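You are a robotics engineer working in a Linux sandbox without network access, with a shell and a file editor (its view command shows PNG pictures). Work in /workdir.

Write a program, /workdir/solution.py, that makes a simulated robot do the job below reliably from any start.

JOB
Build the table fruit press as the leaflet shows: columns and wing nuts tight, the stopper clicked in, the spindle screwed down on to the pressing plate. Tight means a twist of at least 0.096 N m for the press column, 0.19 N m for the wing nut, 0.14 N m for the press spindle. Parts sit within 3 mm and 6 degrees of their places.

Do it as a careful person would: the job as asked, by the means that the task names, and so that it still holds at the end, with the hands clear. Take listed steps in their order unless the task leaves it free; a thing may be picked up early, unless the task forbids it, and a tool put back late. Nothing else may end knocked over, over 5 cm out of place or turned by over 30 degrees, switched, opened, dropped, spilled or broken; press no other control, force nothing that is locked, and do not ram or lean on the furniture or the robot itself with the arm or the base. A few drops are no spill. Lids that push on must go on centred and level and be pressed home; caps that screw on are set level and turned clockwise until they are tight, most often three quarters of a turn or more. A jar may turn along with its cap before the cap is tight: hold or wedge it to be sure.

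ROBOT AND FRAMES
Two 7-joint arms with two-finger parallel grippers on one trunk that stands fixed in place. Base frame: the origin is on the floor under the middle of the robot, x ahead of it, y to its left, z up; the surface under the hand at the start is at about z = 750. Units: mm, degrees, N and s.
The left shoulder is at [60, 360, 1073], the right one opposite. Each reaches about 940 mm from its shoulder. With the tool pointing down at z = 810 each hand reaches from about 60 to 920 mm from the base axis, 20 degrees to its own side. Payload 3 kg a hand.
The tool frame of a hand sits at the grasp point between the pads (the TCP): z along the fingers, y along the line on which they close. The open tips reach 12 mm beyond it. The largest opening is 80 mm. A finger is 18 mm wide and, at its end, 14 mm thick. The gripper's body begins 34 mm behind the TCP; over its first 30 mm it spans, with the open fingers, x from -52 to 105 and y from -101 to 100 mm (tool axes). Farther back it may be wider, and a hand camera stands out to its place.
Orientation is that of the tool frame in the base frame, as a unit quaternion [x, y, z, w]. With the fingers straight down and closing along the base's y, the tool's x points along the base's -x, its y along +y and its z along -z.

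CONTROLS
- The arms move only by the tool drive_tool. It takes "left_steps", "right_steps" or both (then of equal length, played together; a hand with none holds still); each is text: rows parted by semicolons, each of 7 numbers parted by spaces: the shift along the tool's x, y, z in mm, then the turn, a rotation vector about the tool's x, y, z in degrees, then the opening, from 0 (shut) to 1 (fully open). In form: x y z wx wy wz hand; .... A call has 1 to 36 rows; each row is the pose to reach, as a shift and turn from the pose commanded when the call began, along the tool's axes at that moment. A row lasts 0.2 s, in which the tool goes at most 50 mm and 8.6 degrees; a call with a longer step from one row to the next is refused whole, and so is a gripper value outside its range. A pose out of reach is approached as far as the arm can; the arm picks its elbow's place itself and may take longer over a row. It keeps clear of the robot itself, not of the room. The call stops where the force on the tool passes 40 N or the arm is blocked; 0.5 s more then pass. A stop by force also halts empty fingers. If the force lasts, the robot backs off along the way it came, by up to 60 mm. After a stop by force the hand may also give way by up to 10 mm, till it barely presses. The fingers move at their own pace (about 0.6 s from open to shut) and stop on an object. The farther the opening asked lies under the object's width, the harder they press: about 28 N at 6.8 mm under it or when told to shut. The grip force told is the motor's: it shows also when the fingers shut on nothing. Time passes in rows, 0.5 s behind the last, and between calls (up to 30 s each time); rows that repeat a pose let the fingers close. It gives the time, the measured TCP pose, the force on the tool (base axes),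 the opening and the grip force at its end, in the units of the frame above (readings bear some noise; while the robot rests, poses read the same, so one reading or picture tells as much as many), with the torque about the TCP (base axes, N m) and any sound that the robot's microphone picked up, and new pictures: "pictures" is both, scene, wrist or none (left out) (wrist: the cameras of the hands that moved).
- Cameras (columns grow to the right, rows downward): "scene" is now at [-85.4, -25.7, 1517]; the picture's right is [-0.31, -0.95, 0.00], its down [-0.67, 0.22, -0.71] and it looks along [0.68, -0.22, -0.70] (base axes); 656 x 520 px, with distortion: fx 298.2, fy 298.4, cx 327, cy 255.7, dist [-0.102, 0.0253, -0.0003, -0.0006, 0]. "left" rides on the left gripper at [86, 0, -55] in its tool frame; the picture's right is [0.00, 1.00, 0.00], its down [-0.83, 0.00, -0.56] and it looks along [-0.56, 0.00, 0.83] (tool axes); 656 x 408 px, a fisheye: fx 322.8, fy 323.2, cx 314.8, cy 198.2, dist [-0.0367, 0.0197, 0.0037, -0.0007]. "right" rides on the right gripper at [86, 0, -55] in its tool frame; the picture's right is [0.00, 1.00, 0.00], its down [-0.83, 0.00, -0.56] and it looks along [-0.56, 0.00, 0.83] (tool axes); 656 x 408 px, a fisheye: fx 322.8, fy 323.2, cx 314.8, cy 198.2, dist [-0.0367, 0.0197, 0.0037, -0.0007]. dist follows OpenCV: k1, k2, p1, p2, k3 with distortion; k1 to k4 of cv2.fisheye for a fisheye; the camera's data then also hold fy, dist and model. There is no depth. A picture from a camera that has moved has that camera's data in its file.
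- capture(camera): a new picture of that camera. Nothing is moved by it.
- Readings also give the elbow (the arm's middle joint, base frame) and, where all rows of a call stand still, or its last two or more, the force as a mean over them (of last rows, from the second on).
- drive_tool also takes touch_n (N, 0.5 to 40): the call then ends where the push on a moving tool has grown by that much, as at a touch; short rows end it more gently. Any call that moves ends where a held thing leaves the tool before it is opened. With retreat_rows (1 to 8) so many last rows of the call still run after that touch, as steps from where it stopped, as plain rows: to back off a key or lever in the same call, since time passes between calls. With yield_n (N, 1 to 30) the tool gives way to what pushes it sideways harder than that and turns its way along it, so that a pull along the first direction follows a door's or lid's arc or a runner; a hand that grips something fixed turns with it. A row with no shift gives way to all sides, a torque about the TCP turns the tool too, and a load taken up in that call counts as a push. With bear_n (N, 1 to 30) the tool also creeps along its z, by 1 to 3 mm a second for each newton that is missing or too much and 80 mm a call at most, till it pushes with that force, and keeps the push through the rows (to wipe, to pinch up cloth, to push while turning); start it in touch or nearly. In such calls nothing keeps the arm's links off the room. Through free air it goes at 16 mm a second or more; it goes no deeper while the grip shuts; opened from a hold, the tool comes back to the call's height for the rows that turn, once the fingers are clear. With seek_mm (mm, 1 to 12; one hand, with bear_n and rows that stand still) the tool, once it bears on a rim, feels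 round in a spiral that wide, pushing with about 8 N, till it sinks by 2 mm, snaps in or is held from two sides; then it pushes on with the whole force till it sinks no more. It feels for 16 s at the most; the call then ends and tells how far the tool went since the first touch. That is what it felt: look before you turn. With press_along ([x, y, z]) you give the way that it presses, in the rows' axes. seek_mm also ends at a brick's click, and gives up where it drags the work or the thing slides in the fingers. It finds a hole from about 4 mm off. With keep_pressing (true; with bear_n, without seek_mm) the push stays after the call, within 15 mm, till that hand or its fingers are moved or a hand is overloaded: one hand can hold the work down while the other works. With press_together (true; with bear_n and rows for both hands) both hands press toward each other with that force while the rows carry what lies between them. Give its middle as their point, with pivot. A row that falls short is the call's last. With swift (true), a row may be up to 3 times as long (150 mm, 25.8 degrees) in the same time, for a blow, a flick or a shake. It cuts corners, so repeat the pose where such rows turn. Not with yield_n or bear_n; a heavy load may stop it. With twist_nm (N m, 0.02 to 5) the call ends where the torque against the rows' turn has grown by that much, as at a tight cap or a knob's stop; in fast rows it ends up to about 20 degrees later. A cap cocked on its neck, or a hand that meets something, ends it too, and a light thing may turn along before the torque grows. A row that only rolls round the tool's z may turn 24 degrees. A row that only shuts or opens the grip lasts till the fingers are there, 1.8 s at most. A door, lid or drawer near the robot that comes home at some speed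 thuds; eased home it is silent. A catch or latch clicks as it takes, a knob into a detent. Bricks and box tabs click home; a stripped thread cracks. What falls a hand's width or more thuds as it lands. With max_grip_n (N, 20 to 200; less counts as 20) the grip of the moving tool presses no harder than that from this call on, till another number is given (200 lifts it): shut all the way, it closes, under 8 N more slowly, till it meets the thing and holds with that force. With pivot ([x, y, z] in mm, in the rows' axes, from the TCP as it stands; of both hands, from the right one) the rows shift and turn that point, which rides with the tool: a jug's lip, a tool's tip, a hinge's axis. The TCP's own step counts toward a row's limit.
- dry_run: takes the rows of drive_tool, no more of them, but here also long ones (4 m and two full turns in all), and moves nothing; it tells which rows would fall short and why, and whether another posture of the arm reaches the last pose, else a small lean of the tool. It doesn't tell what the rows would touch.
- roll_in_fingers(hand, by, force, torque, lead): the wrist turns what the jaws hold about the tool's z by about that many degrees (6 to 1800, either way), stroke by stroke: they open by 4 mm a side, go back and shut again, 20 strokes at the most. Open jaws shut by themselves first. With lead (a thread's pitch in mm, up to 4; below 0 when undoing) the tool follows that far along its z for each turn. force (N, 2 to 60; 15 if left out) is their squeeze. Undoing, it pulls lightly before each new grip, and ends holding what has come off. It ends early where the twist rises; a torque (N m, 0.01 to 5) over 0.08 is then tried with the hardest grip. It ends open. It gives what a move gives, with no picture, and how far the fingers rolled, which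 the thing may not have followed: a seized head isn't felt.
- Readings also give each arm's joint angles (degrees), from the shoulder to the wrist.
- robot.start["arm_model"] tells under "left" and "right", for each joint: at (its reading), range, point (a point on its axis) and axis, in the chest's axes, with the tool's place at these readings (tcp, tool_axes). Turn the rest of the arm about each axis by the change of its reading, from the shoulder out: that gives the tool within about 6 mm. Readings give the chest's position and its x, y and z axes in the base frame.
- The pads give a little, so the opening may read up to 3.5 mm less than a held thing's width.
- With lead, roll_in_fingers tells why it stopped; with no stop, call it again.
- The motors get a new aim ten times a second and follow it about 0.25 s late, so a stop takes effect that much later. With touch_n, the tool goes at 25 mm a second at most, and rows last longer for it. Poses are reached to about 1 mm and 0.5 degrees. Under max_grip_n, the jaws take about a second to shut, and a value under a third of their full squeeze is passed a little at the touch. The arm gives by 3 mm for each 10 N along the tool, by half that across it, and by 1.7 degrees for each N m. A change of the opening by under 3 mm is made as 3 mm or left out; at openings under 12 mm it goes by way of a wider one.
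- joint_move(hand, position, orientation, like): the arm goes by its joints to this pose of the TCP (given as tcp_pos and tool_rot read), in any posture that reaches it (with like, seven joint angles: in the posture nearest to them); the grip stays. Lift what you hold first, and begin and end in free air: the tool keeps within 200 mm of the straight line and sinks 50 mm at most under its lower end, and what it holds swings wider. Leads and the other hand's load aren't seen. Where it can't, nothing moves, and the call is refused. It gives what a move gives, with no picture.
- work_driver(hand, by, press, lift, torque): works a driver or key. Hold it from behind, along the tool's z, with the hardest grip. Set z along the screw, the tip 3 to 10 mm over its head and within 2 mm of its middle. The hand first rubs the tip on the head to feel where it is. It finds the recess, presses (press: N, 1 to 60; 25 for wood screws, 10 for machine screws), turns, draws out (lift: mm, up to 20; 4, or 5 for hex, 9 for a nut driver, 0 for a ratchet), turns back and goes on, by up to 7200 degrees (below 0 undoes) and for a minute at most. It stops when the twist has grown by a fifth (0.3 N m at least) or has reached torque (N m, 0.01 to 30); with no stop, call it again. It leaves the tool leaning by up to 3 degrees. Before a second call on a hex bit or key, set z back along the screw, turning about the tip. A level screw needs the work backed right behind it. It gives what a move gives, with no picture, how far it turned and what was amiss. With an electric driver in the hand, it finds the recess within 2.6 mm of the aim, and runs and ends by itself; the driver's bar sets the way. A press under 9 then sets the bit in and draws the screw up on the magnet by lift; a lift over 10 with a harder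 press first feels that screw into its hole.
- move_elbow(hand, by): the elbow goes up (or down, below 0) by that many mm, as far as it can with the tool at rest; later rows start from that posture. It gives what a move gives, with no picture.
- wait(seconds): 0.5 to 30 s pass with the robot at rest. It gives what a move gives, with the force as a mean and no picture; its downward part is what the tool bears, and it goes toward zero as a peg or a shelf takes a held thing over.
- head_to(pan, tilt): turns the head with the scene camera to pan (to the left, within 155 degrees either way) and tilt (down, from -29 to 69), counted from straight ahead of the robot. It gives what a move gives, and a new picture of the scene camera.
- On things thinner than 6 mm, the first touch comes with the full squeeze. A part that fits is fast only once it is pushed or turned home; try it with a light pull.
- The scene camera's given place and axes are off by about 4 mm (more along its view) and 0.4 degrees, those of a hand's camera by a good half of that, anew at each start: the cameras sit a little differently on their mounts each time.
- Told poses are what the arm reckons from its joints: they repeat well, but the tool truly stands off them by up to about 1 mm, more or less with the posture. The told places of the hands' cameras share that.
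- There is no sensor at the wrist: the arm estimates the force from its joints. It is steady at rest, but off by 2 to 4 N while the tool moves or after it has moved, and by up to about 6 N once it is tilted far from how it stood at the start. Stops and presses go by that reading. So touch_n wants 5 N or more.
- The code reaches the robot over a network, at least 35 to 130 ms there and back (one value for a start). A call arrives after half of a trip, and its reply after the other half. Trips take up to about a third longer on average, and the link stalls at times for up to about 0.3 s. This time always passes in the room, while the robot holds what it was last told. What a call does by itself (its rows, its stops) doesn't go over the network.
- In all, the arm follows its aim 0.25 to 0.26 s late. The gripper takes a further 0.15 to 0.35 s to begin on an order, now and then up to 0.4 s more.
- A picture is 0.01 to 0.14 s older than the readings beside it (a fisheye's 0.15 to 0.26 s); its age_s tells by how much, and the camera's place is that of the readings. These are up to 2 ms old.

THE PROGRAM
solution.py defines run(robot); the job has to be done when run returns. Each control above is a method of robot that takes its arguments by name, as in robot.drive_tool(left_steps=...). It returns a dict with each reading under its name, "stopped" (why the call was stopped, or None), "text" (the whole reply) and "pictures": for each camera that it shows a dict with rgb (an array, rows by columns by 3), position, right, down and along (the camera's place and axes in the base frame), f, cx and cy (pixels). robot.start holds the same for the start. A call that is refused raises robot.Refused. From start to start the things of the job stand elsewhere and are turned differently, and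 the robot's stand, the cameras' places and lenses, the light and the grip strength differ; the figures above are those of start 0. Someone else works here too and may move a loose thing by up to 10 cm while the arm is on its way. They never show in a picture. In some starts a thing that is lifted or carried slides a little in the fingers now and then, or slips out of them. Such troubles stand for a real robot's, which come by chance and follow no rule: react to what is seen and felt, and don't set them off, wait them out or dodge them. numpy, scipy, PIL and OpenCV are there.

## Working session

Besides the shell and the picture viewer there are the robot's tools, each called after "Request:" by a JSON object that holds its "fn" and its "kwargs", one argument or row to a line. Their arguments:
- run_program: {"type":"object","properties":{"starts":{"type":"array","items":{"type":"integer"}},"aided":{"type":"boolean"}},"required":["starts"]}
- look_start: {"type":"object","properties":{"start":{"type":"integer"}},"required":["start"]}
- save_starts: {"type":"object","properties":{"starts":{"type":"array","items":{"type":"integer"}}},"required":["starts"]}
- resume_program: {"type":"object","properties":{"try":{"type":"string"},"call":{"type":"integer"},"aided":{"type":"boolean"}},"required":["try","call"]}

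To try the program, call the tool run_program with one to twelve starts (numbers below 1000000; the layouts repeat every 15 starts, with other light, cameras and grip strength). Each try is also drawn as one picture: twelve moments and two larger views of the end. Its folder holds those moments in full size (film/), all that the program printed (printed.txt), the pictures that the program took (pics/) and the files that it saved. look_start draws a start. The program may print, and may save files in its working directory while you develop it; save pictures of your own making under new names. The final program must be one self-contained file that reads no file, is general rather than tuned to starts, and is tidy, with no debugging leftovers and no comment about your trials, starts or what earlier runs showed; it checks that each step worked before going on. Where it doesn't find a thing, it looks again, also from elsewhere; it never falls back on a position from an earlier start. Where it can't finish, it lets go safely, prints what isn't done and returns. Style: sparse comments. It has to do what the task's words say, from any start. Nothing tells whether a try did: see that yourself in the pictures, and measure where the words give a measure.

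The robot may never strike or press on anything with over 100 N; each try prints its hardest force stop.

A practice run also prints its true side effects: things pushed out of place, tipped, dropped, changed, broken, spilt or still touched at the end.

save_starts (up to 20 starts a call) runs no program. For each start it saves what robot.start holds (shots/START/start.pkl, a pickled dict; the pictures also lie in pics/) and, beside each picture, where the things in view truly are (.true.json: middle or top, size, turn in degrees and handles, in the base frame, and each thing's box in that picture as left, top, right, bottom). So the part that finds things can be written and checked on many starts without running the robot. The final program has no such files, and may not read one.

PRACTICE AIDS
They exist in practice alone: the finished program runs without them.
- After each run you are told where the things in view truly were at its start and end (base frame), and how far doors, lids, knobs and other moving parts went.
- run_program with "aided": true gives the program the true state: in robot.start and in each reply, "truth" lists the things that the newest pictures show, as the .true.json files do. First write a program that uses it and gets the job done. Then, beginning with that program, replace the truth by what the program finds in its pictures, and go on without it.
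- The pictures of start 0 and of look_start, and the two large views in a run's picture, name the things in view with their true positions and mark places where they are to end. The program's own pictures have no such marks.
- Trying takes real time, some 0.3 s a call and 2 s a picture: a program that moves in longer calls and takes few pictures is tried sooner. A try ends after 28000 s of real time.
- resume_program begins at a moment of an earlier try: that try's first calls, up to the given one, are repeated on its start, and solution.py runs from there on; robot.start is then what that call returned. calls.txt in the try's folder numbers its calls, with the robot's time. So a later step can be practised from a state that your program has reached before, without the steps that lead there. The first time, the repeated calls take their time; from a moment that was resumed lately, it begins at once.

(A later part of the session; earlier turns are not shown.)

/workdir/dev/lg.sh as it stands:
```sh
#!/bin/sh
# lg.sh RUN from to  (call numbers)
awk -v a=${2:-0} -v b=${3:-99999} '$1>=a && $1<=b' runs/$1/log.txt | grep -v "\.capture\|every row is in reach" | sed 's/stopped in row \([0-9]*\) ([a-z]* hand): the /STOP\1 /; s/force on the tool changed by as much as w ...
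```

```bash
cd /workdir; cat src/30_vision.py
```

```text
# ---------------------------------------------------------------- pictures

BINS = 8
LENS_SPREAD = (4, 4, 4, 0.5, 0.5, 0.5)


def pierced(points, eye, planes):
    """Which lines of sight from the points to the eye pass through one of the solids."""
    if not len(planes) or not len(points):
        return np.zeros(len(points), bool)
    flat = planes.reshape(-1, 4).astype(np.float32)
    near = (points.astype(np.float32) @ flat[:, :3].T + flat[:, 3] + 0.5).reshape(len(points), *planes.shape[:2])
    far = (flat[:, :3] @ eye.astype(np.float32) + flat[:, 3] + 0.5).reshape(planes.shape[:2])
    crossing = near / (near - far + 1e-9)
    enter = np.where(near > 0, np.where(far < 0, crossing, 2), 0).max(2)
    leave = np.where(far > 0, crossing, 1).min(2)
    return (enter < leave).any(1)


class View:
    """A picture from a hand's camera, with the edges in it."""

    def __init__(self, picture, correction=np.eye(4), gap=None):
        self.rgb = np.ascontiguousarray(picture['rgb'])
        self.focal = float(picture['f']), float(picture.get('fy', picture['f']))
        self.centre = float(picture['cx']), float(picture['cy'])
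        self.dist = [float(k) for k in picture['dist']]
        self.fisheye = picture.get('model') == 'fisheye'
        axes = Rotation.from_matrix(np.array([picture[k] for k in ('right', 'down', 'along')]).T).as_matrix()
        self.told = frame(picture['position'], axes)
        self.pose = self.told @ correction
        self.gap, self.hand = gap, []
        if gap is not None:
            tool = self.told @ inverse(LENS)
            self.hand = [Thing(PALM, tool)] + [Thing(FINGER, tool @ finger) for finger in fingers(gap - 1)]
        self.hidden = self.strange = self.gaps = self.chance = None

    @property
    def eye(self):
        return self.pose[:3, 3]

    def pixels(self, local):
        x, y, z = local[..., 0], local[..., 1], local[..., 2]
        k, r = self.dist, np.sqrt(x * x + y * y) + 1e-6
        if self.fisheye:
            angle = np.minimum(np.arctan2(r, z), 1.5)
            s = angle * angle
            bent = angle * (1 + s * (k[0] + s * (k[1] + s * (k[2] + s * k[3]))))
        else:
            slope = np.minimum(r / np.maximum(z, 1e-6), 2)
            s = slope * slope
            bent = slope * (1 + s * (k[0] + s * (k[1] + s * k[4])))
        return np.stack([side * (bent / r) * f + c for side, f, c in zip((x, y), self.focal, self.centre)], -1)

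    def project(self, points):
        return self.pixels((points - self.eye) @ self.pose[:3, :3])

    def inside(self, uv, border=5):
        u, v, (rows, columns) = uv[..., 0], uv[..., 1], self.rgb.shape[:2]
        return ((u > border) & (u < columns - 1 - border) & (v > border) & (v < rows - 1 - border)
                & ((u - self.centre[0]) ** 2 + (v - self.centre[1]) ** 2 < (345 - border) ** 2))

    def cell(self, uv):
        return (np.clip(uv[..., 1] + 0.5, 0, self.rgb.shape[0] - 1).astype(int),
                np.clip(uv[..., 0] + 0.5, 0, self.rgb.shape[1] - 1).astype(int))

    def shows(self, point):
        uv = self.project(point)
        return self.inside(uv, 12) and not self.hidden[self.cell(uv)]

    def blockers(self, things, at, radius):
        """The planes of the solids that may stand between the camera and a ball."""
        found = [np.zeros((0, 18, 4))]
        for thing in things + self.hand:
            planes = thing.shape.planes @ inverse(thing.pose)
            ends = planes @ np.array([[*at, 1], [*self.eye, 1]]).T
            steps = np.linspace(0, 1, 25)
            distance = (ends[..., :1] * (1 - steps) + ends[..., 1:] * steps).max(1)
            found.append(planes[(distance < radius * (1 - steps) + norm(at - self.eye) / 48).any(1)])
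        return np.concatenate(found)

    def outline(self, shape, pose, blockers=None, most=None):
        """The visible edge points of a shape: places, directions and lengths."""
        edges = shape.edges
        eye = carry(inverse(pose), self.eye)
        sight = eye - edges[:, :3]
        one, two = (sight * edges[:, 6:9]).sum(1) > 0, (sight * edges[:, 9:12]).sum(1) > 0
        edges = edges[(one != two) | (one & (edges[:, 12] > 0))]
        stride = -(-len(edges) // most) if most and len(edges) else 1
        edges = edges[::stride]
        points = carry(pose, edges[:, :3])
        keep = self.inside(self.project(points))
        if blockers is not None:
            keep[keep] = ~pierced(points[keep], self.eye, np.r_[shape.planes @ inverse(pose), blockers])
        return points[keep], edges[keep, 3:6] @ pose[:3, :3].T, edges[keep, 13] * stride

    def across(self, points, directions):
        """Pixels of edge points, the unit normals there, and pixels to the millimetre along the edge."""
        uv = self.project(points)
        along = (self.project(points + 0.1 * directions) - uv) * 10
        scale = norm(along, axis=-1) + 1e-9
        return uv, along[..., ::-1] * [-1, 1] / scale[..., None], scale

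    def trace(self, uv, normals, reach):
        """How far along each normal the picture has its edge, and how clear that edge is."""
        steps = np.arange(-reach - 2, reach + 2.1, 0.5)
        profile = 0
        for side in (-1, 0, 1):
            grid = uv[:, None] + normals[:, None] * steps[:, None] + side * (normals[:, ::-1] * [-1, 1])[:, None]
            profile = profile + cv2.remap(self.rgb, grid.astype(np.float32), None, cv2.INTER_LINEAR) / 3
        slope = norm(gaussian_filter1d(profile, 1.4, axis=1, order=1), axis=2)
        contrast = slope / (profile.mean((1, 2))[:, None] + 40)
        peak = (slope[:, 1:-1] >= slope[:, :-2]) & (slope[:, 1:-1] > slope[:, 2:]) & (abs(steps[1:-1]) <= reach)
        worth = peak * np.sqrt(contrast[:, 1:-1]) * np.exp(-(steps[1:-1] / reach) ** 2)
        rows, best = np.arange(len(uv)), worth.argmax(1) + 1
        a, b, c = slope[rows, best - 1], slope[rows, best], slope[rows, best + 1]
        offset = steps[best] + 0.5 * np.clip((a - c) / (2 * (a - 2 * b + c) - 1e-9), -1, 1)
        return offset, np.clip(contrast[rows, best] / 0.03 - 0.35, 0, 1) * (worth.max(1) > 0)

    def gradients(self):
        soft = cv2.GaussianBlur(self.rgb.astype(np.float32), (0, 0), 0.8)
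        level = cv2.blur(soft.mean(2), (5, 5))[..., None] + 40
        return [cv2.Sobel(soft, cv2.CV_32F, *order, scale=0.125) / level for order in ((1, 0), (0, 1))]

    def steepness(self):
        """For each direction, how clear an edge of it each pixel is, from 0 to 1."""
        gx, gy = self.gradients()
        levels = np.array([norm(gx * x + gy * y, axis=2) for x, y, _ in (heading(180 * k / BINS).tolist() for k in range(BINS))])
        levels = np.clip((levels - 0.6 * np.roll(levels, BINS // 2, 0)) / 0.032 - 0.2, 0, 1)
        return np.array([cv2.GaussianBlur(cv2.dilate(level, np.ones((2, 2), np.uint8)), (0, 0), 0.6) for level in levels])

    def edges(self):
        """Edge pixels, with a bit for each direction."""
        gx, gy = self.gradients()
        xx, yy, xy = dot(gx, gx), dot(gy, gy), dot(gx, gy)
        angle = 0.5 * np.arctan2(2 * xy, xx - yy)
        size = np.sqrt((xx + yy + np.hypot(xx - yy, 2 * xy)) / 2)
        low = max(0.022, 3.2 * np.percentile(size, 35))
        thin = cv2.Canny((1000 * size * np.cos(angle)).astype(np.int16), (1000 * size * np.sin(angle)).astype(np.int16),
                         1000 * low, 1700 * low, L2gradient=True) > 0
        bits = np.zeros(thin.shape, np.uint8)
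        bits[thin] = sum((abs(wrap(np.degrees(angle[thin]) - 180 * k / BINS, 180)) < 19) << k for k in range(BINS))
        return bits

    @staticmethod
    def bin(normals):
        return np.round(np.arctan2(normals[..., 1], normals[..., 0]) * BINS / np.pi).astype(int) % BINS

    def cover(self, things, grow=3):
        """The pixels that the things take up."""
        mask = np.zeros(self.rgb.shape[:2], np.uint8)
        for thing in things:
            for piece in thing.shape.pieces:
                points = carry(thing.pose, piece)
                uv = self.project(points[(points - self.eye) @ self.pose[:3, 2] > -5])
                if len(uv):
                    cv2.fillConvexPoly(mask, cv2.convexHull(np.round(uv).astype(np.int32)), 1)
        return cv2.dilate(mask, np.ones((2 * grow + 1,) * 2, np.uint8)) > 0

    def explain(self, things):
        """Keeps the edges that the known things do not account for."""
        known = np.zeros((BINS, *self.rgb.shape[:2]), np.uint8)
        for thing in things:
            points, directions, _ = self.outline(thing.shape, thing.pose)
            bins = self.bin(self.across(points, directions)[1])
            for step in np.linspace(-1.5, 1.5, 5):
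                known[(bins, *self.cell(self.project(points + step * directions)))] = 1
        known = known | np.roll(known, 1, 0) | np.roll(known, -1, 0)
        self.hidden = self.cover(self.hand + [thing for thing in things if thing.shape in (LABEL, LEAFLET)])
        strange = [(self.edges & 1 << k > 0) & ~self.hidden & (cv2.dilate(mask, np.ones((5, 5), np.uint8)) == 0)
                   for k, mask in enumerate(known)]
        self.gaps = np.array([cv2.convertScaleAbs(cv2.distanceTransform((~edges).view(np.uint8), cv2.DIST_L2, 3), alpha=8)
                              for edges in strange])
        self.strange, self.chance = np.any(strange, 0), {}

    def support(self, uv, normals, blur):
        """How much nearer pixels are to an unexplained edge of their direction than chance has it."""
        blur = 1.4 ** max(0, round(np.log(blur) / np.log(1.4)))
        near = np.round(100 * np.exp(-0.5 * (np.arange(256) / 8 / blur) ** 2)).astype(np.int8)
        if blur not in self.chance:
            mean = np.mean([cv2.LUT(gaps, near) for gaps in self.gaps], 0, np.float32)
            self.chance[blur] = cv2.GaussianBlur(mean, (0, 0), 3 + blur).astype(np.int8)
        cells = self.cell(uv)
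        return (near[self.gaps[(self.bin(normals), *cells)]] - self.chance[blur][cells]) / 100

    def still_shows(self, thing, others):
        """Whether most of a thing's visible edges have an edge in the picture close by, best an unexplained one."""
        self.explain(others)
        blockers = self.blockers(others, thing.middle, thing.shape.radius)
        points, directions, lengths = self.outline(thing.shape, thing.pose, blockers, 300)
        uv, normals, scale = self.across(points, directions)
        gaps = self.gaps[(self.bin(normals), *self.cell(uv))] / 8 * norm(points - self.eye, axis=1) / self.focal[0]
        clear = np.minimum(4 * self.trace(uv, normals, 3)[1], 1) if len(uv) else 0
        return ((gaps < 2) + clear - 1.05) @ (lengths * scale * ~self.hidden[self.cell(uv)]) > -10


def fit(shape, pose, views, things, spread, pivot=None, reaches=(6, 4, 3, 2, 2), lens_spread=None, most=300):
    """Moves a shape till its edges lie on those in the pictures.

    `spread` is how far it may be off, in mm and degrees about the axes of `pivot`. With `lens_spread`
    the views' common mounting error is found along with it.
    """
    pivot = frame(carry(pose, shape.middle)) if pivot is None else pivot
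    prior = 1 / np.maximum(np.r_[spread, np.zeros(6) if lens_spread is None else lens_spread], 1e-4) ** 2
    blockers = [view.blockers(things, carry(pose, shape.middle), shape.radius + 5) for view in views]
    change = np.zeros(12)
    if lens_spread is not None:
        lens = inverse(views[0].told) @ views[0].pose
        change[6:] = [*lens[:3, 3], *rotvec(lens[:3, :3])]
    found = pose
    for reach in reaches:
        slopes, offsets, weights = [np.zeros((0, 12))], [[]], [[]]
        outlines = [(view, 1, view.outline(shape, found, planes, most)) for view, planes in zip(views, blockers)]
        if lens_spread is not None:
            outlines += [(view, 0, view.outline(PAD, view.told @ inverse(LENS) @ finger))
                         for view in views for finger in fingers(view.gap)]
        for view, free, (points, directions, lengths) in outlines:
            if not len(points):
                continue
            uv, normals, scale = view.across(points, directions)
            offset, clear = view.trace(uv, normals, reach)
            pull = np.stack([((view.project(points + 0.1 * axis) - uv) * normals).sum(1) * 10 for axis in np.eye(3)], 1)
            parts = []
            for sign, about in ((free, pivot @ frame(change[:3])), (-1, view.pose)):
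                parts += [sign * pull @ about[:3, :3],
                          sign * np.radians(np.cross(points - about[:3, 3], pull)) @ about[:3, :3]]
            slopes.append(np.hstack(parts))
            offsets.append(offset)
            weights.append(clear * np.minimum(lengths * scale / 5, 1) * (1 if free else 10))
        slopes, offsets, weights = map(np.concatenate, (slopes, offsets, weights))
        step = np.zeros(12)
        for _ in range(5):
            trust = weights / (1 + ((offsets - slopes @ step) / (0.3 * reach)) ** 2) ** 2
            step = np.linalg.solve(slopes.T * trust @ slopes + np.diag(prior), slopes.T * trust @ offsets - prior * change)
        change += step
        found = pivot @ nudge(change[:6]) @ inverse(pivot) @ pose
        if lens_spread is not None:
            for view in views:
                view.pose = view.told @ nudge(change[6:])
    return found


def agreement(shape, pose, views, things):
    """The share of a shape's visible edges that the pictures confirm."""
    good = shown = 0
    for view in views:
        blockers = view.blockers(things, carry(pose, shape.middle), shape.radius)
        points, directions, lengths = view.outline(shape, pose, blockers, 300)
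        if len(points):
            uv, normals, scale = view.across(points, directions)
            good += view.support(uv, normals, 1) @ (lengths * scale)
            shown += lengths @ scale
    return good / (shown + 40)


def displaced(points, changes, about):
    """Points after each of many small changes: shifts, or shifts and turns about a point."""
    points, changes = np.float32(points.T)[:, None], np.float32(changes.T)[..., None]
    swing = np.cross(np.radians(changes[3:]), points - np.float32(about)[:, None, None], axis=0) if len(changes) > 3 else 0
    return np.moveaxis(points + changes[:3] + swing, 0, -1)


def sweep(shape, pose, changes, views, blur, most=None):
    """How well the pictures bear out a shape after each of the small changes."""
    good, shown = np.zeros(len(changes)), 40
    for view in views:
        points, directions, lengths = view.outline(shape, pose, np.zeros((0, 18, 4)), most or int(50 + shape.radius))
        if len(points):
            _, normals, scale = view.across(points, directions)
            into = inverse(view.pose)
            local = (changes.reshape(-1, 3) @ view.pose[:3, :3]).reshape(changes.shape)
            uv = view.pixels(displaced(carry(into, points), local, carry(into @ pose, shape.middle)))
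            support = view.support(uv, normals, blur * view.focal[0] / norm(points - view.eye, axis=1).mean())
            good += (support * view.inside(uv)) @ (lengths * scale)
            shown += lengths @ scale
    return good / shown


def grid(xs, ys):
    return np.stack(np.meshgrid(xs, ys, [0.0], indexing='ij'), -1).reshape(-1, 3)


def slide(shape, poses, shifts, views, blur):
    """The best of the poses, at the best of the shifts."""
    scores = np.array([sweep(shape, pose, shifts, views, blur, 250) for pose in poses])
    pose, shift = np.unravel_index(scores.argmax(), scores.shape)
    return moved(poses[pose], shifts[shift])


def slid(shape, pose, pads, view, price):
    """Where a held part is now. It counts as slid down, or as swung, only if that explains the view better by a price."""
    steepness, side = view.steepness(), unit(np.cross(pads[:3, 1], Z))
    down, steps = np.cross(pads[:3, 1], side), grid(np.arange(-1.5, 1.6, 0.5), np.arange(-1.5, 13.1, 0.5))
    sinks = steps[:, 1] * (steps[:, 1] > 2)
    blockers, found = view.blockers([], carry(pose, shape.middle), shape.radius + 15), []
    for angle in np.arange(-30, 31, 1.5):
        swung = spun(pads, Y, angle) @ inverse(pads) @ pose
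        points, directions, lengths = view.outline(shape, swung, blockers, 400)
        uv, normals, scale = view.across(points, directions)
        telling = np.hypot(*[dot(view.project(points + way) - uv, normals) for way in (side, down)])
        weights = lengths * scale * np.minimum(telling / 1.2, 1) ** 2
        uv = view.project(points + (steps @ np.array([side, down, Z]))[:, None])
        scores = ((steepness[(view.bin(normals), *view.cell(uv))] - 0.3) * view.inside(uv)) @ weights / (weights.sum() + 30)
        scores -= price * (2 if abs(angle) > 2 else sinks > 0)
        found.append((scores.max(), moved(swung if abs(angle) > 2 else pose, sinks[scores.argmax()] * down)))
    return best_of(found)[1]


def red_disc(view, height):
    """Where a picture shows a red disc like the press's tray near that height, and how clearly."""
    xs, ys = np.arange(350, 1050, 5), np.arange(-650, 650, 5)
    points = grid(xs, ys) + height * Z
    uv = view.project(points)
    red, green, blue = view.rgb[view.cell(uv)].T
    shown = view.inside(uv) & ((points - view.eye) @ view.pose[:3, 2] > 0)
    mask = ((red > 1.7 * green + 5) & (red > 1.5 * blue) & shown).reshape(len(xs), len(ys)).astype(np.float32)
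    radius = 5 * norm(np.mgrid[-26:27, -26:27], axis=0)
    disc, ring = radius < 85, (radius > 100) & (radius < 130)
    score = cv2.filter2D(mask, -1, disc / disc.sum() - 0.5 * ring / ring.sum())
    return points[score.argmax()], score.max()


def find_fingers(views):
    """Sets the views right, roughly, by where they show the black pads end."""
    side, tip = np.linspace(-5, 8, 6), np.linspace(3, 8, 4)
    dark = np.r_[np.outer(side, Z) + [8.7, 8.5, 0], np.outer(tip, Y) + [8.7, 0, 7.6], np.outer(tip, Y) + [-7.4, 0, -6.3]]
    light = dark + np.repeat([[0, 1.6, 0], [0, 0, 2.4], [-2.6, 0, 0]], [6, 4, 4], 0)
    shifts, score = np.mgrid[-9:9.1:0.75, -9:9.1:0.75, -9:9.1:0.75].reshape(3, -1).T, 0
    for view in views:
        grey = np.log(view.rgb.mean(2) + 10)
        for points, sign in ((light, 1), (dark, -1)):
            points = points + view.gap / 2 * Y
            local = carry(inverse(LENS), np.r_[points, points * [1, -1, 1]])
            score = score + sign * grey[view.cell(view.pixels(local - shifts[:, None]))].sum(1)
    for view in views:
        view.pose = view.told @ frame(shifts[np.argmax(score)])
```

```bash
cd /workdir; grep -h -B3 "PRINT.*left the fingers" runs/01[456]_*/log.txt | grep -v "capture\|dry" | tr -s ' ' | cut -c1-190 | head -70; grep -h "see_load" runs/01[56]_*/log.txt | grep -v "fit:" | grep -v "d\[-\?0\. *-\?0\. *-\?0\.\]" | tr -s ' ' | cut -c1-170 | head -40
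```

```text
 170 254.3 > put
 172 255.9 .r travel/go n13 [781.6 -59.4 915.1] L1 Y90 g0.0 F [ 0. -1. 0.] T0.01 q [23, -21, -59] stopped in row 3 (right hand): the held thing left the tool; the commanded pose is now the m
 172 255.9 PRINT bar: it left the fingers
--
 221 292.5 > put
 223 294.0 .r travel/go n24 [ 816.8 -420.7 892.9] L2 Y170 g0.0 F [ 1. 0. -1.] T0.14 q [21, -18, -166] stopped in row 4 (right hand): the held thing left the tool; the commanded pose is now t
 223 294.0 PRINT spindle: it left the fingers
--
 277 362.3 > put
 279 363.6 .r travel/go n25 [ 751.9 -606.4 890.4] L26 Y87 g0.0 F [ 1. -0. -2.] T0.03 q [19, 9, -115] stopped in row 3 (right hand): the held thing left the tool; the commanded pose is now th
 279 363.6 PRINT spindle: it left the fingers
--
 113 150.1 > put
 115 151.6 .r travel/go n11 [ 617.9 -232.1 978.6] L1 Y48 g0.0 F [-1. -0. -0.] T-0.09 q [-5, 0, -34] stopped in row 5 (right hand): the held thing left the tool; the commanded pose is now the
 115 151.6 PRINT column: it left the fingers
--
 538 821.7 > put
 540 823.6 .l travel/go n19 [688.9 148.5 956.7] L0 Y-122 g0.0 F [ 1. 2. -2.] T0.15 q [18, -10, -97] stopped in row 6 (left hand): the held thing left the tool; the commanded pose is now the 
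 540 823.6 PRINT hoop: it left the fingers
--
 580 870.3 > put
 582 872.4 .r travel/go n19 [ 711.4 -383.9 1026.7] L0 Y48 g0.0 F [ 0. -1. 0.] T-0.08 q [-1, 0, -50] stopped in row 7 (right hand): the held thing left the tool; the commanded pose is now the
 582 872.4 PRINT plate: it left the fingers
--
 605 930.1 > put
 607 932.2 .r travel/go n17 [ 769.6 -246.5 1029. ] L0 Y52 g0.0 F [-2. 3. 0.] T0.04 q [14, -8, -38] stopped in row 7 (right hand): the held thing left the tool; the commanded pose is now the 
 607 932.2 PRINT plate: it left the fingers
--
 651 1013.8 .r lower_round/feel n6 [ 753.8 -453.6 782.9] L62 Y-88 g39.4 F [ 0. -1. 0.] T-0.08 q [10, 44, 49] 
 652 1015.1 .r pick/fingers n2 [ 753.8 -453.7 782.9] L62 Y-88 g26.7 F [ 0. -1. 0.] T-0.08 q [10, 44, 49] 
 653 1016.2 .r transfer/pick n2 [ 753.9 -454.2 807.6] L62 Y-88 g0.0 F [ 1. -2. 2.] T0.04 q [10, 45, 50] stopped in row 2 (right hand): the held thing left the tool; the commanded pose is now
 653 1016.2 PRINT plate: it left the fingers
--
 70 98.6 > put
 72 100.3 .r travel/go n24 [ 572.8 -554.9 896. ] L7 Y18 g0.0 F [-1. 1. -2.] T0.15 q [-53, 20, -51] stopped in row 7 (right hand): the held thing left the tool; the commanded pose is now the 
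 72 100.3 PRINT stopper: it left the fingers
--
 259 384.1 .l lower_round/feel n6 [601.4 269. 849. ] L16 Y-89 g20.2 F [-0. -1. -3.] T-0.14 q [11, -30, -53] 
 260 385.7 .l pick/fingers n2 [601.5 268.9 849.1] L16 Y-89 g8.1 F [-0. 0. -2.] T-0.17 q [11, -30, -53] 
 261 387.0 .l transfer/pick n2 [601.1 269.4 873. ] L16 Y-89 g0.0 F [-2. 1. -2.] T-0.37 q [12, -27, -55] stopped in row 2 (left hand): the held thing left the tool; the commanded pose is now 
 261 387.0 PRINT slat: it left the fingers
--
 526 771.4 > put
 528 773.1 .l travel/go n16 [ 519.8 -286.9 812.5] L49 Y-144 g0.0 F [ 3. -1. 1.] T-0.02 q [41, -101, -33] stopped in row 4 (left hand): the held thing left the tool; the commanded pose is now
 528 773.1 PRINT nut: it left the fingers
--
 631 955.1 .r pick/lower_round n1 [ 845.8 -170.4 776.8] L26 Y52 g23.8 F [1. 1. 0.] T-0.06 q [13, 13, -56] 
 632 956.5 .r pick/fingers n2 [ 845.7 -170.2 777. ] L26 Y53 g10.9 F [0. 1. 1.] T-0.06 q [13, 13, -56] 
 633 957.7 .r transfer/pick n2 [ 845.3 -170. 801.3] L26 Y53 g0.0 F [ 1. 2. -1.] T-0.03 q [13, 13, -55] stopped in row 2 (right hand): the held thing left the tool; the commanded pose is now 
 633 957.7 PRINT spindle: it left the fingers
 457 644.2 EV99 see_load PLATE 0.09 [ 618.2 -176.2 814.4] t13.7 y60 d[ -9.8 -17.1 2.5] r[-11.7 6.7 -0. ] | est-true [-4. -6.1 1.2] tilt 0
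 512 710.0 EV116 see_load NUT 0.04 [630. -59.5 914.8] t19.6 y77 d[0.8 3.3 0.5] r[19. -4.5 0.1] 
 734 1153.0 EV132 see_load SPINDLE 0.04 [ 609.3 -500.7 791.8] t19.6 y-168 d[-1.2 14.4 -2.9] r[19.4 1.7 -0.1] 
 736 1155.0 EV134 see_load SPINDLE 0.04 [ 612. -509.5 805.5] t0.4 y-166 d[-1.9 15. -0.5] r[19.3 2.4 0.1] 
 738 1156.5 EV136 see_load SPINDLE 0.04 [ 615.3 -527.7 795.7] t19.6 y-166 d[ 0. 0. -10.] r[0. 0. 0.] 
 438 654.5 EV89 see_load HOOP 0.09 [628. -59.1 880. ] t0.1 y180 d[ 0. 0. -3.] r[0. 0. 0.] | est-true [ 1. -1.1 2.5] tilt 5
 246 369.7 EV53 see_load SLAT 0.09 [637.8 18.3 808.6] t0.1 y144 d[-0. 0. -3.] r[0. 0. 0.] | est-true [-0.1 -0.6 0.8] tilt 0
 248 371.2 EV55 see_load SLAT 0.09 [637.6 19.3 809.2] t0.1 y144 d[-0. 0. -4.5] r[0. 0. 0.] | est-true [-0.3 -0.6 -0.6] tilt 0
```

```bash
cd /workdir; grep -h PRINT runs/016_*/log.txt | grep -v "not get tight" | cut -c1-120; grep -A45 "> review" runs/016_start39/log.txt | grep "EV" | tr -s ' '| cut -c1-170
```

```text
 179  303.4 PRINT slat: it is no longer where it was
 207  332.9 PRINT slat: it is no longer where it was
 692 1039.4 PRINT The press is built.
 155  243.0 PRINT column: it does not sit right
 729 1106.3 PRINT The press is built.
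 686 1050.0 PRINT Not done: slat
 797 1503.3 PRINT time cap
 681 1049.3 PRINT The press is built.
 389  596.6 PRINT slat: the left arm did not get there
 804 1282.8 PRINT The press is built.
 147  219.9 PRINT column: the hand was stopped while it went back
 506  716.0 PRINT bar: it does not sit right
 633  964.8 PRINT bar: it is not to be found
 743 1157.1 PRINT bar: it is not to be found
 849 1364.8 PRINT bar: it is not to be found
 912 1501.5 PRINT time cap
 299  492.0 PRINT slat: it is no longer where it was
 349  547.9 PRINT slat: it is no longer where it was
 773 1227.3 PRINT The press is built.
 693 1058.6 PRINT The press is built.
  72  100.3 PRINT stopper: it left the fingers
 786 1144.4 PRINT The press is built.
 703 1097.4 PRINT The press is built.
 261  387.0 PRINT slat: it left the fingers
 528  773.1 PRINT nut: it left the fingers
 633  957.7 PRINT spindle: it left the fingers
 717 1105.3 PRINT The press is built.
 684 1038.9 EV125 inspect STOPPER 0.24 [ 559.7 -158.2 778.8] t0.9 y-89 d[-0. 0.4 -1.4] r[-0.8 -0.9 0.1] | est-true [-0.5 0.9 -1. ] tilt 0
 684 1038.9 EV126 inspect COLUMN 0.24 [630.7 -52.4 797. ] t0.2 y100 d[-0.3 1. -0.1] r[ 0.2 -0.1 0.1] | est-true [-0.4 1.3 -1.5] tilt 0
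 684 1038.9 EV127 inspect COLUMN 0.37 [ 631.2 -263.4 796.5] t0.3 y138 d[ 0.5 -0.2 -1. ] r[-0.1 -0.4 -0.4] | est-true [ 1.2 0.3 -2. ] tilt 0
 684 1038.9 EV128 inspect SLAT 0.06 [ 580.9 -158.4 786.1] t0.0 y-0 d[0.3 1.1 0. ] r[0.2 0.3 0. ] | est-true [0.9 0.6 0.3] tilt 0
 684 1038.9 EV129 inspect SLAT 0.03 [ 590.5 -187.8 785.9] t0.0 y37 d[0.2 1.1 0. ] r[-0.2 0.1 -0. ] | est-true [0.5 1.2 0.1] tilt 0
 684 1038.9 EV130 inspect SLAT 0.06 [ 680.9 -158.3 787. ] t0.0 y0 d[-0. -0.4 0. ] r[-0.4 -0.1 0. ] | est-true [0.9 0.7 1.3] tilt 0
 684 1038.9 EV131 inspect SLAT 0.19 [ 671.1 -128.6 789.7] t4.4 y37 d[-0.3 -0. 3. ] r[-0.4 4.5 -1.1] | est-true [3.3 1.7 3.8] tilt 0
 684 1038.9 EV132 inspect SLAT 0.08 [ 590.4 -129. 785.7] t0.0 y-36 d[-0.5 -0.5 0. ] r[0.1 0. 0. ] | est-true [ 0.4 1. -0. ] tilt 0
 684 1038.9 EV133 inspect SLAT 0.16 [ 671.4 -187.6 784.4] t0.6 y-36 d[-0. -0.4 -0.9] r[-0.2 0.2 0.6] | est-true [ 0.7 0.7 -1.4] tilt 0
 684 1038.9 EV134 inspect SLAT 0.05 [ 646.4 -205.9 785.9] t0.0 y-72 d[ 0.1 -0.2 0. ] r[-0.3 -0. 0. ] | est-true [0.4 1.1 0.1] tilt 0
 684 1038.9 EV135 inspect SLAT 0.07 [ 615.3 -110.8 786.2] t0.0 y107 d[-0.7 0.7 0. ] r[ 0.3 0.5 -0. ] | est-true [0.3 0.2 0.4] tilt 0
 684 1038.9 EV136 inspect SLAT 0.17 [ 615.6 -205.8 786.4] t0.2 y72 d[0.1 1.1 0.1] r[-0. 0.1 -0.5] | est-true [0.7 0.4 0.6] tilt 0
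 684 1038.9 EV137 inspect SLAT 0.16 [ 646.5 -110.6 784.5] t0.7 y71 d[-0. 1.1 -1. ] r[-0.3 0.4 -0.2] | est-true [ 1. 1.3 -1.3] tilt 0
 684 1038.9 EV138 inspect HOOP 0.15 [ 630.9 -158.3 856.1] t0.0 y-0 d[0.9 0.9 0. ] r[0.2 1. 0. ] | est-true [-0.1 0.7 1.6] tilt 0
 684 1038.9 EV139 inspect PLATE 0.23 [ 630.9 -158.3 784.9] t0.0 y57 d[-0.2 -0.1 0. ] r[ 0. -0.4 0. ] | est-true [-0.1 1.7 -0.8] tilt 0
 684 1038.9 EV140 inspect BAR 0.28 [ 631.4 -157.6 894.6] t1.0 y-0 d[0.2 0.3 0.7] r[ 0.3 -1.1 -0.1] | est-true [ 1.2 1.4 -1.4] tilt 0
 684 1038.9 EV141 inspect NUT 0.27 [630.9 -53.1 911.9] t0.3 y78 d[ 0. 0.2 -1.3] r[-0.4 0.2 0.4] 
 684 1038.9 EV142 inspect NUT 0.29 [ 630.9 -263.1 911.2] t0.8 y120 d[-0.1 -0. -1.7] r[-0.6 -0.2 0.4] 
 684 1038.9 EV143 inspect SPINDLE 0.40 [ 631.2 -157.9 884.4] t0.5 y60 d[ 0.3 0.4 -0.9] r[-0.2 -0. -0.5] 
```

```bash
cd /workdir; W=230 sh dev/lg.sh 016_start49 381 398 | cut -c1-230; grep -n "^ 38[6-9] " runs/016_start49/log.txt | grep dry | cut -c1-260; echo; W=200 sh dev/lg.sh 016_start38 132 165 | cut -c1-200
```

```text
 381 580.6 .l pick/lower_round n1 [605.3 -10.8 868.7] L23 Y-90 g19.9 F [-2 -1 -1] T0.14 q [-124, -36, -40] 
 382 582.4 .l lower_round/feel n6 [606.2 -19.6 847.1] L22 Y-90 g19.9 F [-2 0 -2] T-0.06 q [-125, -41, -37] 
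 383 583.6 .l pick/fingers n2 [606.2 -19.6 847 ] L22 Y-90 g8.2 F [-2 0 -2] T-0.05 q [-125, -41, -37] 
 384 584.6 .l transfer/pick n2 [606.1 -19.7 870.5] L22 Y-90 g8.2 F [-3 0 -3] T0.08 q [-122, -40, -37] 
 384 584.6 > put
 385 584.6 .dry left left hand would fall short: row 5, 6, 7, 8 (row 5: joint 1 at its end (1 is at the shoulder); short by 11.0 mm and 7.0 degrees; another posture of the arm reaches the last pose)
 386 586.5 .l go/unwind n6 [606.3 -18.8 1080.5] L22 Y-90 g8.2 F [-2 0 -3] T-0.04 q [-102, -27, -40] 
 387 591.1 .l go/unwind n1 [379.8 540.4 1100 ] L0 Y0 g8.2 F [0 -2 -1] T-0.08 q [-35, -24, -8] 
 389 596.6 .l travel/go n24 [613 -162.5 965.9] L23 Y18 g8.2 F [-3 0 -2] T-0.16 q [6, -30, 81] 
 389 596.6 PRINT slat: the left arm did not get there
 389 596.6 > lay_down
 389 596.6 > put
 391 601.2 .l travel/go n18 [606.1 -19.6 870.9] L22 Y-90 g8.2 F [1 0 -2] T-0.16 q [35, -1, -62] 
 392 601.2 EV77 see_load SLAT 0.09 [606.2 -20.4 789.8] t0.2 y0 d[0 0 0] r[0 0 0] | est-true [0.2 1.5 1 ] tilt 0
 392 601.2 EV78 fit:see_load BOARD 0.00 [629.5 -210.2 761.9] t0.0 y0 d[1.4 -1.6 0 ] r[0 0 0.1] 
 392 601.2 > enter
 393 602.2 .l enter/align n1 [606.8 -20.7 864.2] L22 Y-90 g8.2 F [-2 2 -0] T0.01 q [34, -1, -62] 
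 394 603.0 .l enter/align n1 [606.4 -21.7 864 ] L22 Y-90 g8.2 F [-2 1 0] T-0.01 q [34, -1, -62] 
 395 604.1 .l enter/feel n5 [606.7 -21.8 863 ] L22 Y-90 g8.2 F [0 0 0] T-0.08 q [34, -1, -62] STOP2 touch
 396 604.9 .l enter/align n1 [607.2 -20.4 865.1] L22 Y-90 g8.2 F [-1 -1 -3] T-0.10 q [34, -1, -62] 
 397 606.7 .l enter/feel n6 [607.1 -20.2 849 ] L22 Y-90 g8.2 F [-2 -1 -2] T-0.03 q [34, -2, -62] STOP6 touch
 398 608.0 .l enter/feel n2 [607.3 -20.1 849 ] L22 Y-90 g8.2 F [0 -2 -0] T-0.07 q [34, -2, -62] STOP2 touch
 398 608.0 < enter True left 2.0
612: 388  591.1   .dry left every row is in reach

 132 195.4 .r screw/fingers n2 [629.8 -213.4 896.4] L0 Y-81 g25.4 F [-2 -2 1] T-0.10 q [0, 0, 95] 
 133 198.4 .r screw/wind_back n12 [630 -213.2 896.5] L0 Y200 g25.4 F [0 1 -0] T-0.09 q [47, -31, -164] 
 134 204.0 .r screw/stroke n22 [629.5 -214 895.4] L0 Y-74 g15.2 F [-1 -6 1] T-0.07 q [3, -2, 89] 
 135 205.2 .r screw/stroke n3 [629.5 -214 895.4] L0 Y-80 g15.2 F [-1 -4 0] T-0.07 q [2, -1, 95] 
 136 206.4 .r screw/fingers n2 [629.6 -214 895.4] L0 Y-80 g25.2 F [-1 -1 -0] T-0.05 q [2, -1, 95] 
 137 209.4 .r screw/wind_back n12 [630.4 -213.1 895.6] L0 Y200 g25.2 F [0 -1 1] T-0.11 q [48, -31, -164] 
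 138 216.9 .r screw/stroke n22 [629.4 -213.7 894.8] L0 Y-73 g15.5 F [-4 -1 1] T-0.05 q [1, 0, 88] 
 139 218.1 .r screw/stroke n3 [629.4 -213.9 894.8] L0 Y-81 g15.4 F [0 0 0] T0.00 q [0, 0, 95] 
 140 219.3 .r screw/fingers n2 [630 -213.8 895.1] L0 Y-81 g25.4 F [0 0 0] T-0.19 q [0, 0, 95] 
 141 222.3 .r screw/wind_back n12 [629.7 -214.1 894.8] L0 Y200 g25.4 F [-1 -1 0] T-0.11 q [47, -31, -164] 
 142 225.6 .r screw/stroke n22 [629 -214.2 894.7] L0 Y146 g15.3 F [-1 -3 -1] T-0.01 q [38, -23, -116] STOP8 twist
 143 226.7 .r screw/stroke n3 [629.1 -214.3 894.7] L0 Y140 g15.5 F [1 -2 1] T0.08 q [36, -22, -110] 
 144 228.1 .r screw/fingers n2 [629.1 -214.3 894.7] L0 Y139 g25.5 F [1 -2 1] T-0.05 q [36, -22, -109] 
 145 233.5 .r screw/stroke n18 [629.4 -214.5 894.5] L0 Y-73 g15.6 F [-1 -1 0] T0.16 q [0, 0, 88] 
 146 234.7 .r screw/stroke n3 [629.4 -214.4 894.5] L0 Y-80 g15.4 F [0 -2 0] T0.04 q [0, 0, 95] 
 147 235.9 .r screw/fingers n2 [629.4 -214.4 894.5] L0 Y-81 g25.4 F [0 -2 0] T-0.06 q [0, 0, 95] 
 148 237.2 .r screw/back_off n4 [629.2 -214.5 930 ] L0 Y-81 g25.4 F [0 -1 -0] T-0.10 q [0, 0, 95] 
 148 237.2 > confirm column
 149 237.2 EV26 inspect COLUMN 0.42 [629.9 -213.7 797.1] t0.0 y-81 d[0 0 0] r[0 0 0] | est-true [-0.1 1.3 -1.4] tilt 0
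 151 240.2 .r travel/go n10 [621.8 -219 945.8] L0 Y30 g79.9 F [-1 0 -0] T-0.31 q [12, -4, -12] 
 154 243.0 .r travel/go n10 [639.5 -213.9 946.8] L0 Y180 g79.9 F [-1 -1 2] T-0.09 q [33, -14, -155] 
 155 243.0 EV27 inspect COLUMN 0.40 [629.3 -213.7 799.7] t0.4 y-81 d[-0.6 0 2.5] r[0.3 -0.2 -0.3] | est-true [-0.9 1 1.2] tilt 0
 155 243.0 < confirm False 
 155 243.0 PRINT column: it does not sit right
 156 244.4 .r free_hand/fingers n2 [639.5 -213.9 946.7] L0 Y180 g79.9 F [-1 -1 2] T-0.09 q [33, -14, -155] 
 157 245.8 .r free_hand/back_off n4 [639.3 -213.7 981.4] L0 Y180 g79.9 F [-1 0 1] T-0.09 q [34, -12, -157] 
 157 245.8 > confirm column
 158 245.8 EV28 inspect COLUMN 0.35 [629.7 -213.8 799.5] t0.7 y-82 d[0.4 -0.1 -0.1] r[-0.3 -0.5 -0.5] | est-true [-1 1.2 1 ] tilt 0
 158 245.8 < confirm True 
 158 245.8 > screw_on column
 160 247.7 .r travel/go n5 [629.4 -213 918.9] L0 Y173 g25.2 F [0 0 -2] T-0.13 q [32, -15, -148] 
 161 249.3 .r screw_on/feel n5 [630.4 -213.9 896.7] L0 Y173 g25.2 F [-1 0 1] T-0.09 q [30, -17, -147] 
 161 249.3 > screw column
 162 254.2 .r screw/stroke n14 [629.8 -214.8 896.3] L0 Y-81 g15.4 F [-5 -4 3] T-0.02 q [-9, 5, 91] 
 163 256.0 .r screw/fingers n2 [629.7 -214.8 896.3] L0 Y-81 g25.3 F [0 -1 -1] T-0.08 q [-9, 5, 91] 
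 164 259.0 .r screw/wind_back n12 [630.3 -214.3 895.9] L0 Y200 g25.3 F [1 0 -1] T-0.24 q [35, -20, -171] 
 165 263.1 .r screw/stroke n22 [629.3 -214 895.3] L0 Y117 g15.2 F [0 -2 -1] T-0.17 q [21, -12, -94] STOP10 twist
```

```bash
cd /workdir; W=200 sh dev/lg.sh 016_start32 175 225 | cut -c1-200; cat dev/ev.py
```

```text
 175 299.9 .r park/go n15 [376.4 -538.7 1100.3] L0 Y0 g25.5 F [0 -1 2] T-0.01 q [-37, -26, -5] 
 176 299.9 LEG left c0.4 [605.5 263.2 846.6] L0 Y-90 -> seat[579.1 -108.7 866.5] L0 Y-90 grip[0 0 81] w8.4 short0
 176 299.9 > pick slat
 178 303.4 .l travel/go n13 [605.2 262.4 880.9] L0 Y-90 g20.0 F [0 2 0] T-0.01 q [18, -9, -73] 
 179 303.4 EV28 fit:pick SLAT 0.00 [605.3 262.9 765.6] t0.6 y0 d[-0.2 -0.4 0 ] r[0.5 -0.2 0.2] | est-true [-2.8 0.5 -0.1] tilt 0
 179 303.4 still False
 179 303.4 PRINT slat: it is no longer where it was
 180 304.6 .l free_hand/fingers n2 [605.2 262.7 881 ] L0 Y-90 g20.0 F [0 1 0] T-0.01 q [18, -9, -73] 
 181 306.0 .l free_hand/back_off n4 [605 262.9 916.2] L0 Y-90 g20.0 F [1 2 -0] T-0.07 q [19, -7, -75] 
 181 306.0 > find slat
 183 308.0 .l travel/go n6 [591.8 285.8 918.6] L0 Y-60 g80.0 F [-1 2 0] T-0.09 q [15, -4, -48] 
 186 310.6 .l travel/go n8 [631.5 270.4 918.5] L0 Y-165 g80.0 F [0 1 1] T-0.07 q [27, -12, -147] 
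 187 310.6 EV29 find SLAT 0.47 [607.8 262.7 766.4] t0.3 y2 | est-true [-0.1 0.5 0.7] tilt 0
 187 310.6 > plan slat
 188 310.6 LEG left c0.2 [608.1 262.4 847.4] L0 Y-88 -> seat[579.1 -108.7 866.5] L0 Y-90 grip[0 0 81] w8.4 short0
 188 310.6 > pick slat
 190 313.7 .l travel/go n9 [608 262.3 882.1] L0 Y-88 g20.8 F [-1 1 -0] T-0.03 q [16, -8, -72] 
 191 313.7 EV30 fit:pick SLAT 0.00 [607.8 262.6 766.4] t0.3 y-1 d[0 -0.2 0 ] r[0 0 -2.6] | est-true [0 0.4 0.7] tilt 0
 191 313.7 still True
 192 314.7 .l pick/lower_round n1 [608 262.2 871 ] L0 Y-91 g20.8 F [0 -1 1] T0.09 q [16, -9, -73] 
 193 316.6 .l lower_round/feel n6 [608 261.9 847.7] L0 Y-90 g20.8 F [0 0 2] T0.04 q [15, -11, -72] 
 194 318.0 .l pick/fingers n2 [608.1 261.9 847.7] L0 Y-90 g8.2 F [1 0 2] T0.05 q [15, -11, -72] 
 195 319.0 .l transfer/pick n2 [607.8 261.8 871.8] L0 Y-90 g8.2 F [-1 0 -0] T-0.04 q [16, -9, -73] 
 195 319.0 > put
 197 323.2 .l travel/go n17 [579.6 -108.8 907.7] L0 Y-90 g8.2 F [-1 3 0] T0.04 q [23, -17, -38] 
 198 323.2 EV31 see_load SLAT 0.09 [579.6 -108.7 826.4] t0.1 y0 d[0 0 0] r[0 0 0] | est-true [0.6 -0.6 -0.3] tilt 1
 198 323.2 EV32 fit:see_load BASE 0.00 [629.7 -109.6 761.5] t0.0 y0 d[0.6 -0.7 0 ] r[0 0 -0.3] 
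 198 323.2 > enter
 199 324.4 .l enter/align n2 [579.4 -110.2 885.1] L0 Y-90 g8.2 F [1 2 1] T0.13 q [22, -18, -37] 
 200 326.4 .l enter/feel n6 [580 -110 867.6] L0 Y-90 g8.2 F [-1 1 -0] T0.03 q [22, -19, -37] STOP6 touch
 200 326.4 < enter True left 0.8
 201 327.9 .l let_go/fingers n2 [580 -110 867.6] L0 Y-90 g20.2 F [-1 1 -0] T0.02 q [22, -19, -37] 
 202 329.3 .l let_go/back_off n4 [579.6 -110 902.3] L0 Y-90 g20.2 F [0 2 -1] T-0.08 q [23, -17, -37] 
 202 329.3 > confirm slat
 203 329.3 EV33 inspect SLAT 0.42 [579.7 -109.5 786.5] t0.3 y0 d[0 0.1 0.9] r[0 -0.3 0.2] | est-true [0.5 -0.5 0.7] tilt 0
 203 329.3 < confirm True 
 203 329.3 real 1666 cpu 51 MB 196
 203 329.3 > mount slat
 203 329.3 > plan slat
 204 329.3 LEG left c0.4 [549.5 263.1 846.6] L0 Y-90 -> seat[589.2 -138.9 866.5] L0 Y-54 grip[0 0 81] w8.4 short0
 204 329.3 > pick slat
 206 332.9 .l travel/go n12 [549.4 263.2 882.4] L0 Y-90 g20.2 F [0 2 0] T-0.01 q [18, -6, -74] 
 207 332.9 EV34 fit:pick SLAT 0.00 [549.6 262.5 765.6] t0.8 y0 d[0.1 -0.6 0 ] r[0.7 -0.3 -0.2] | est-true [-2.6 0 -0.1] tilt 0
 207 332.9 still False
 207 332.9 PRINT slat: it is no longer where it was
 208 334.2 .l free_hand/fingers n2 [549.4 263 882.4] L0 Y-90 g20.2 F [-1 2 0] T-0.01 q [18, -6, -74] 
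 209 335.6 .l free_hand/back_off n4 [549.2 262.6 917.7] L0 Y-90 g20.2 F [-2 2 0] T-0.14 q [19, -3, -76] 
 209 335.6 > find slat
 211 337.2 .l travel/go n4 [536.2 286.1 918 ] L0 Y-60 g79.5 F [-1 1 1] T0.01 q [16, -1, -50] 
 214 339.7 .l travel/go n8 [575.4 269.9 918.2] L0 Y-165 g79.5 F [1 2 -1] T-0.05 q [22, -5, -150] 
 215 339.7 EV35 find SLAT 0.55 [551.8 262.6 766.8] t0.2 y1 | est-true [-0.1 0.8 1.1] tilt 0
 215 339.7 > plan slat
 216 339.7 LEG left c0.2 [551.9 262.9 847.8] L0 Y-89 -> seat[589.2 -138.9 866.5] L0 Y-54 grip[0 0 81] w8.4 short0
 216 339.7 > pick slat
 218 342.8 .l travel/go n9 [552 262.6 882.5] L0 Y-89 g20.2 F [1 1 0] T-0.05 q [16, -5, -74] 
 219 342.8 EV36 fit:pick SLAT 0.00 [552.1 262.2 766.8] t0.2 y0 d[0.4 -0.5 0 ] r[0 0 -1.9] | est-true [0.2 0.3 1.1] tilt 0
 219 342.8 still True
 220 343.8 .l pick/lower_round n1 [552 262.4 871.5] L0 Y-90 g20.2 F [1 2 2] T0.15 q [16, -6, -74] 
 221 345.7 .l lower_round/feel n6 [552.6 262.1 848.7] L0 Y-90 g20.2 F [0 1 1] T0.07 q [15, -8, -73] 
 222 347.1 .l pick/fingers n2 [552.7 262.2 848.6] L0 Y-90 g8.2 F [0 1 1] T0.06 q [15, -8, -73] 
 223 348.1 .l transfer/pick n2 [552.4 262.4 871.9] L0 Y-90 g8.2 F [-1 0 -1] T-0.07 q [16, -6, -74] 
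 223 348.1 > put
 225 352.3 .l travel/go n17 [589.2 -139.1 962.7] L0 Y-54 g8.2 F [-1 0 1] T0.02 q [20, -14, -3] 
"""python3 dev/ev.py RUN EV[:r] ...  -> /tmp/ev.png ; red = start pose, cyan = result"""
import sys,pickle,re,os
sys.path.insert(0,'/workdir/dev')
from dl import *
def folder(r): return glob.glob('/workdir/runs/%s'%r)[0]
def pics(r):
    d=folder(r); caps=[int(l.split()[0]) for l in open(d+'/log.txt') if ' .capture ' in l or ' head_to' in l]
    fs=sorted(f for f in glob.glob(d+'/pics/*.png') if not os.path.basename(f).startswith('000_'))
    fs.sort(key=lambda f:int(os.path.basename(f).split('_')[0]))
    return dict(zip(caps,fs))
def events(r): return pickle.load(open(folder(r)+'/events.pkl','rb'))
def unpack(r,k):
    e=events(r)[k]; P=pics(r); views=[]
    for n,side,pose,gap in e['views']:
        if side=='scene': continue
        v=View(camlib.load(P[n]),np.eye(4),gap); v.pose=pose; v.n=n; views.append(v)
    return e,getattr(sol,e['shape']),views,[Thing(getattr(sol,s),p) for s,p in e['things']]
def tile(v,shape,poses,things,at,r,size=330):
    rp=r*323/norm(at-v.eye); s=size/2/rp; o=v.project(np.array(at,float))-rp
    im=cv2.warpAffine(np.float32(v.rgb),np.float32([[s,0,-o[0]*s],[0,s,-o[1]*s]]),(size,size),flags=cv2.INTER_CUBIC)
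    im=np.ascontiguousarray((255*np.clip(im/255,0,1)**.8).astype(np.uint8))
    for pose,col in poses:
        if pose is None: continue
        b=v.blockers(things,carry(pose,shape.middle),shape.radius)
        Pp,T,L=v.outline(shape,pose,b)
        for p,q in zip(v.project(Pp-T*.4),v.project(Pp+T*.4)):
            cv2.line(im,tuple(((p-o)*s*16).astype(int)),tuple(((q-o)*s*16).astype(int)),col,1,cv2.LINE_AA,4)
    return im
def save(ims,cols=4,f='/tmp/ev.png'):
    h=max(i.shape[0] for i in ims); w=max(i.shape[1] for i in ims); rows=-(-len(ims)//cols); out=np.zeros((rows*h,min(cols,len(ims))*w,3),np.uint8)
    for k,i in enumerate(ims): out[k//cols*h:k//cols*h+i.shape[0],k%cols*w:k%cols*w+i.shape[1]]=i
    cv2.imwrite(f,out[...,::-1])
if __name__=='__main__':
    ims=[]; run=None
    for a in sys.argv[1:]:
        if '_' in a: run=a; continue
        k,*r=a.split(':'); e,shape,views,things=unpack(run,int(k)); p=e['p1'] if e['p1'] is not None else e['p0']
        at=carry(p,shape.middle)
        for v in sorted([v for v in views if v.inside(v.project(at))],key=lambda v:norm(v.eye-at))[:int(r[1]) if len(r)>1 else 3]:
            im=tile(v,shape,[(e['p0'],(255,0,0)),(e['p1'],(0,255,255))],things,at,float(r[0]) if r and r[0] else shape.radius*1.3+14)
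            cv2.putText(im,'%s EV%s n%d %.2f'%(run[-7:],k,v.n,e['score']),(3,14),0,.45,(0,255,0),1); ims.append(im)
    save(ims)
```

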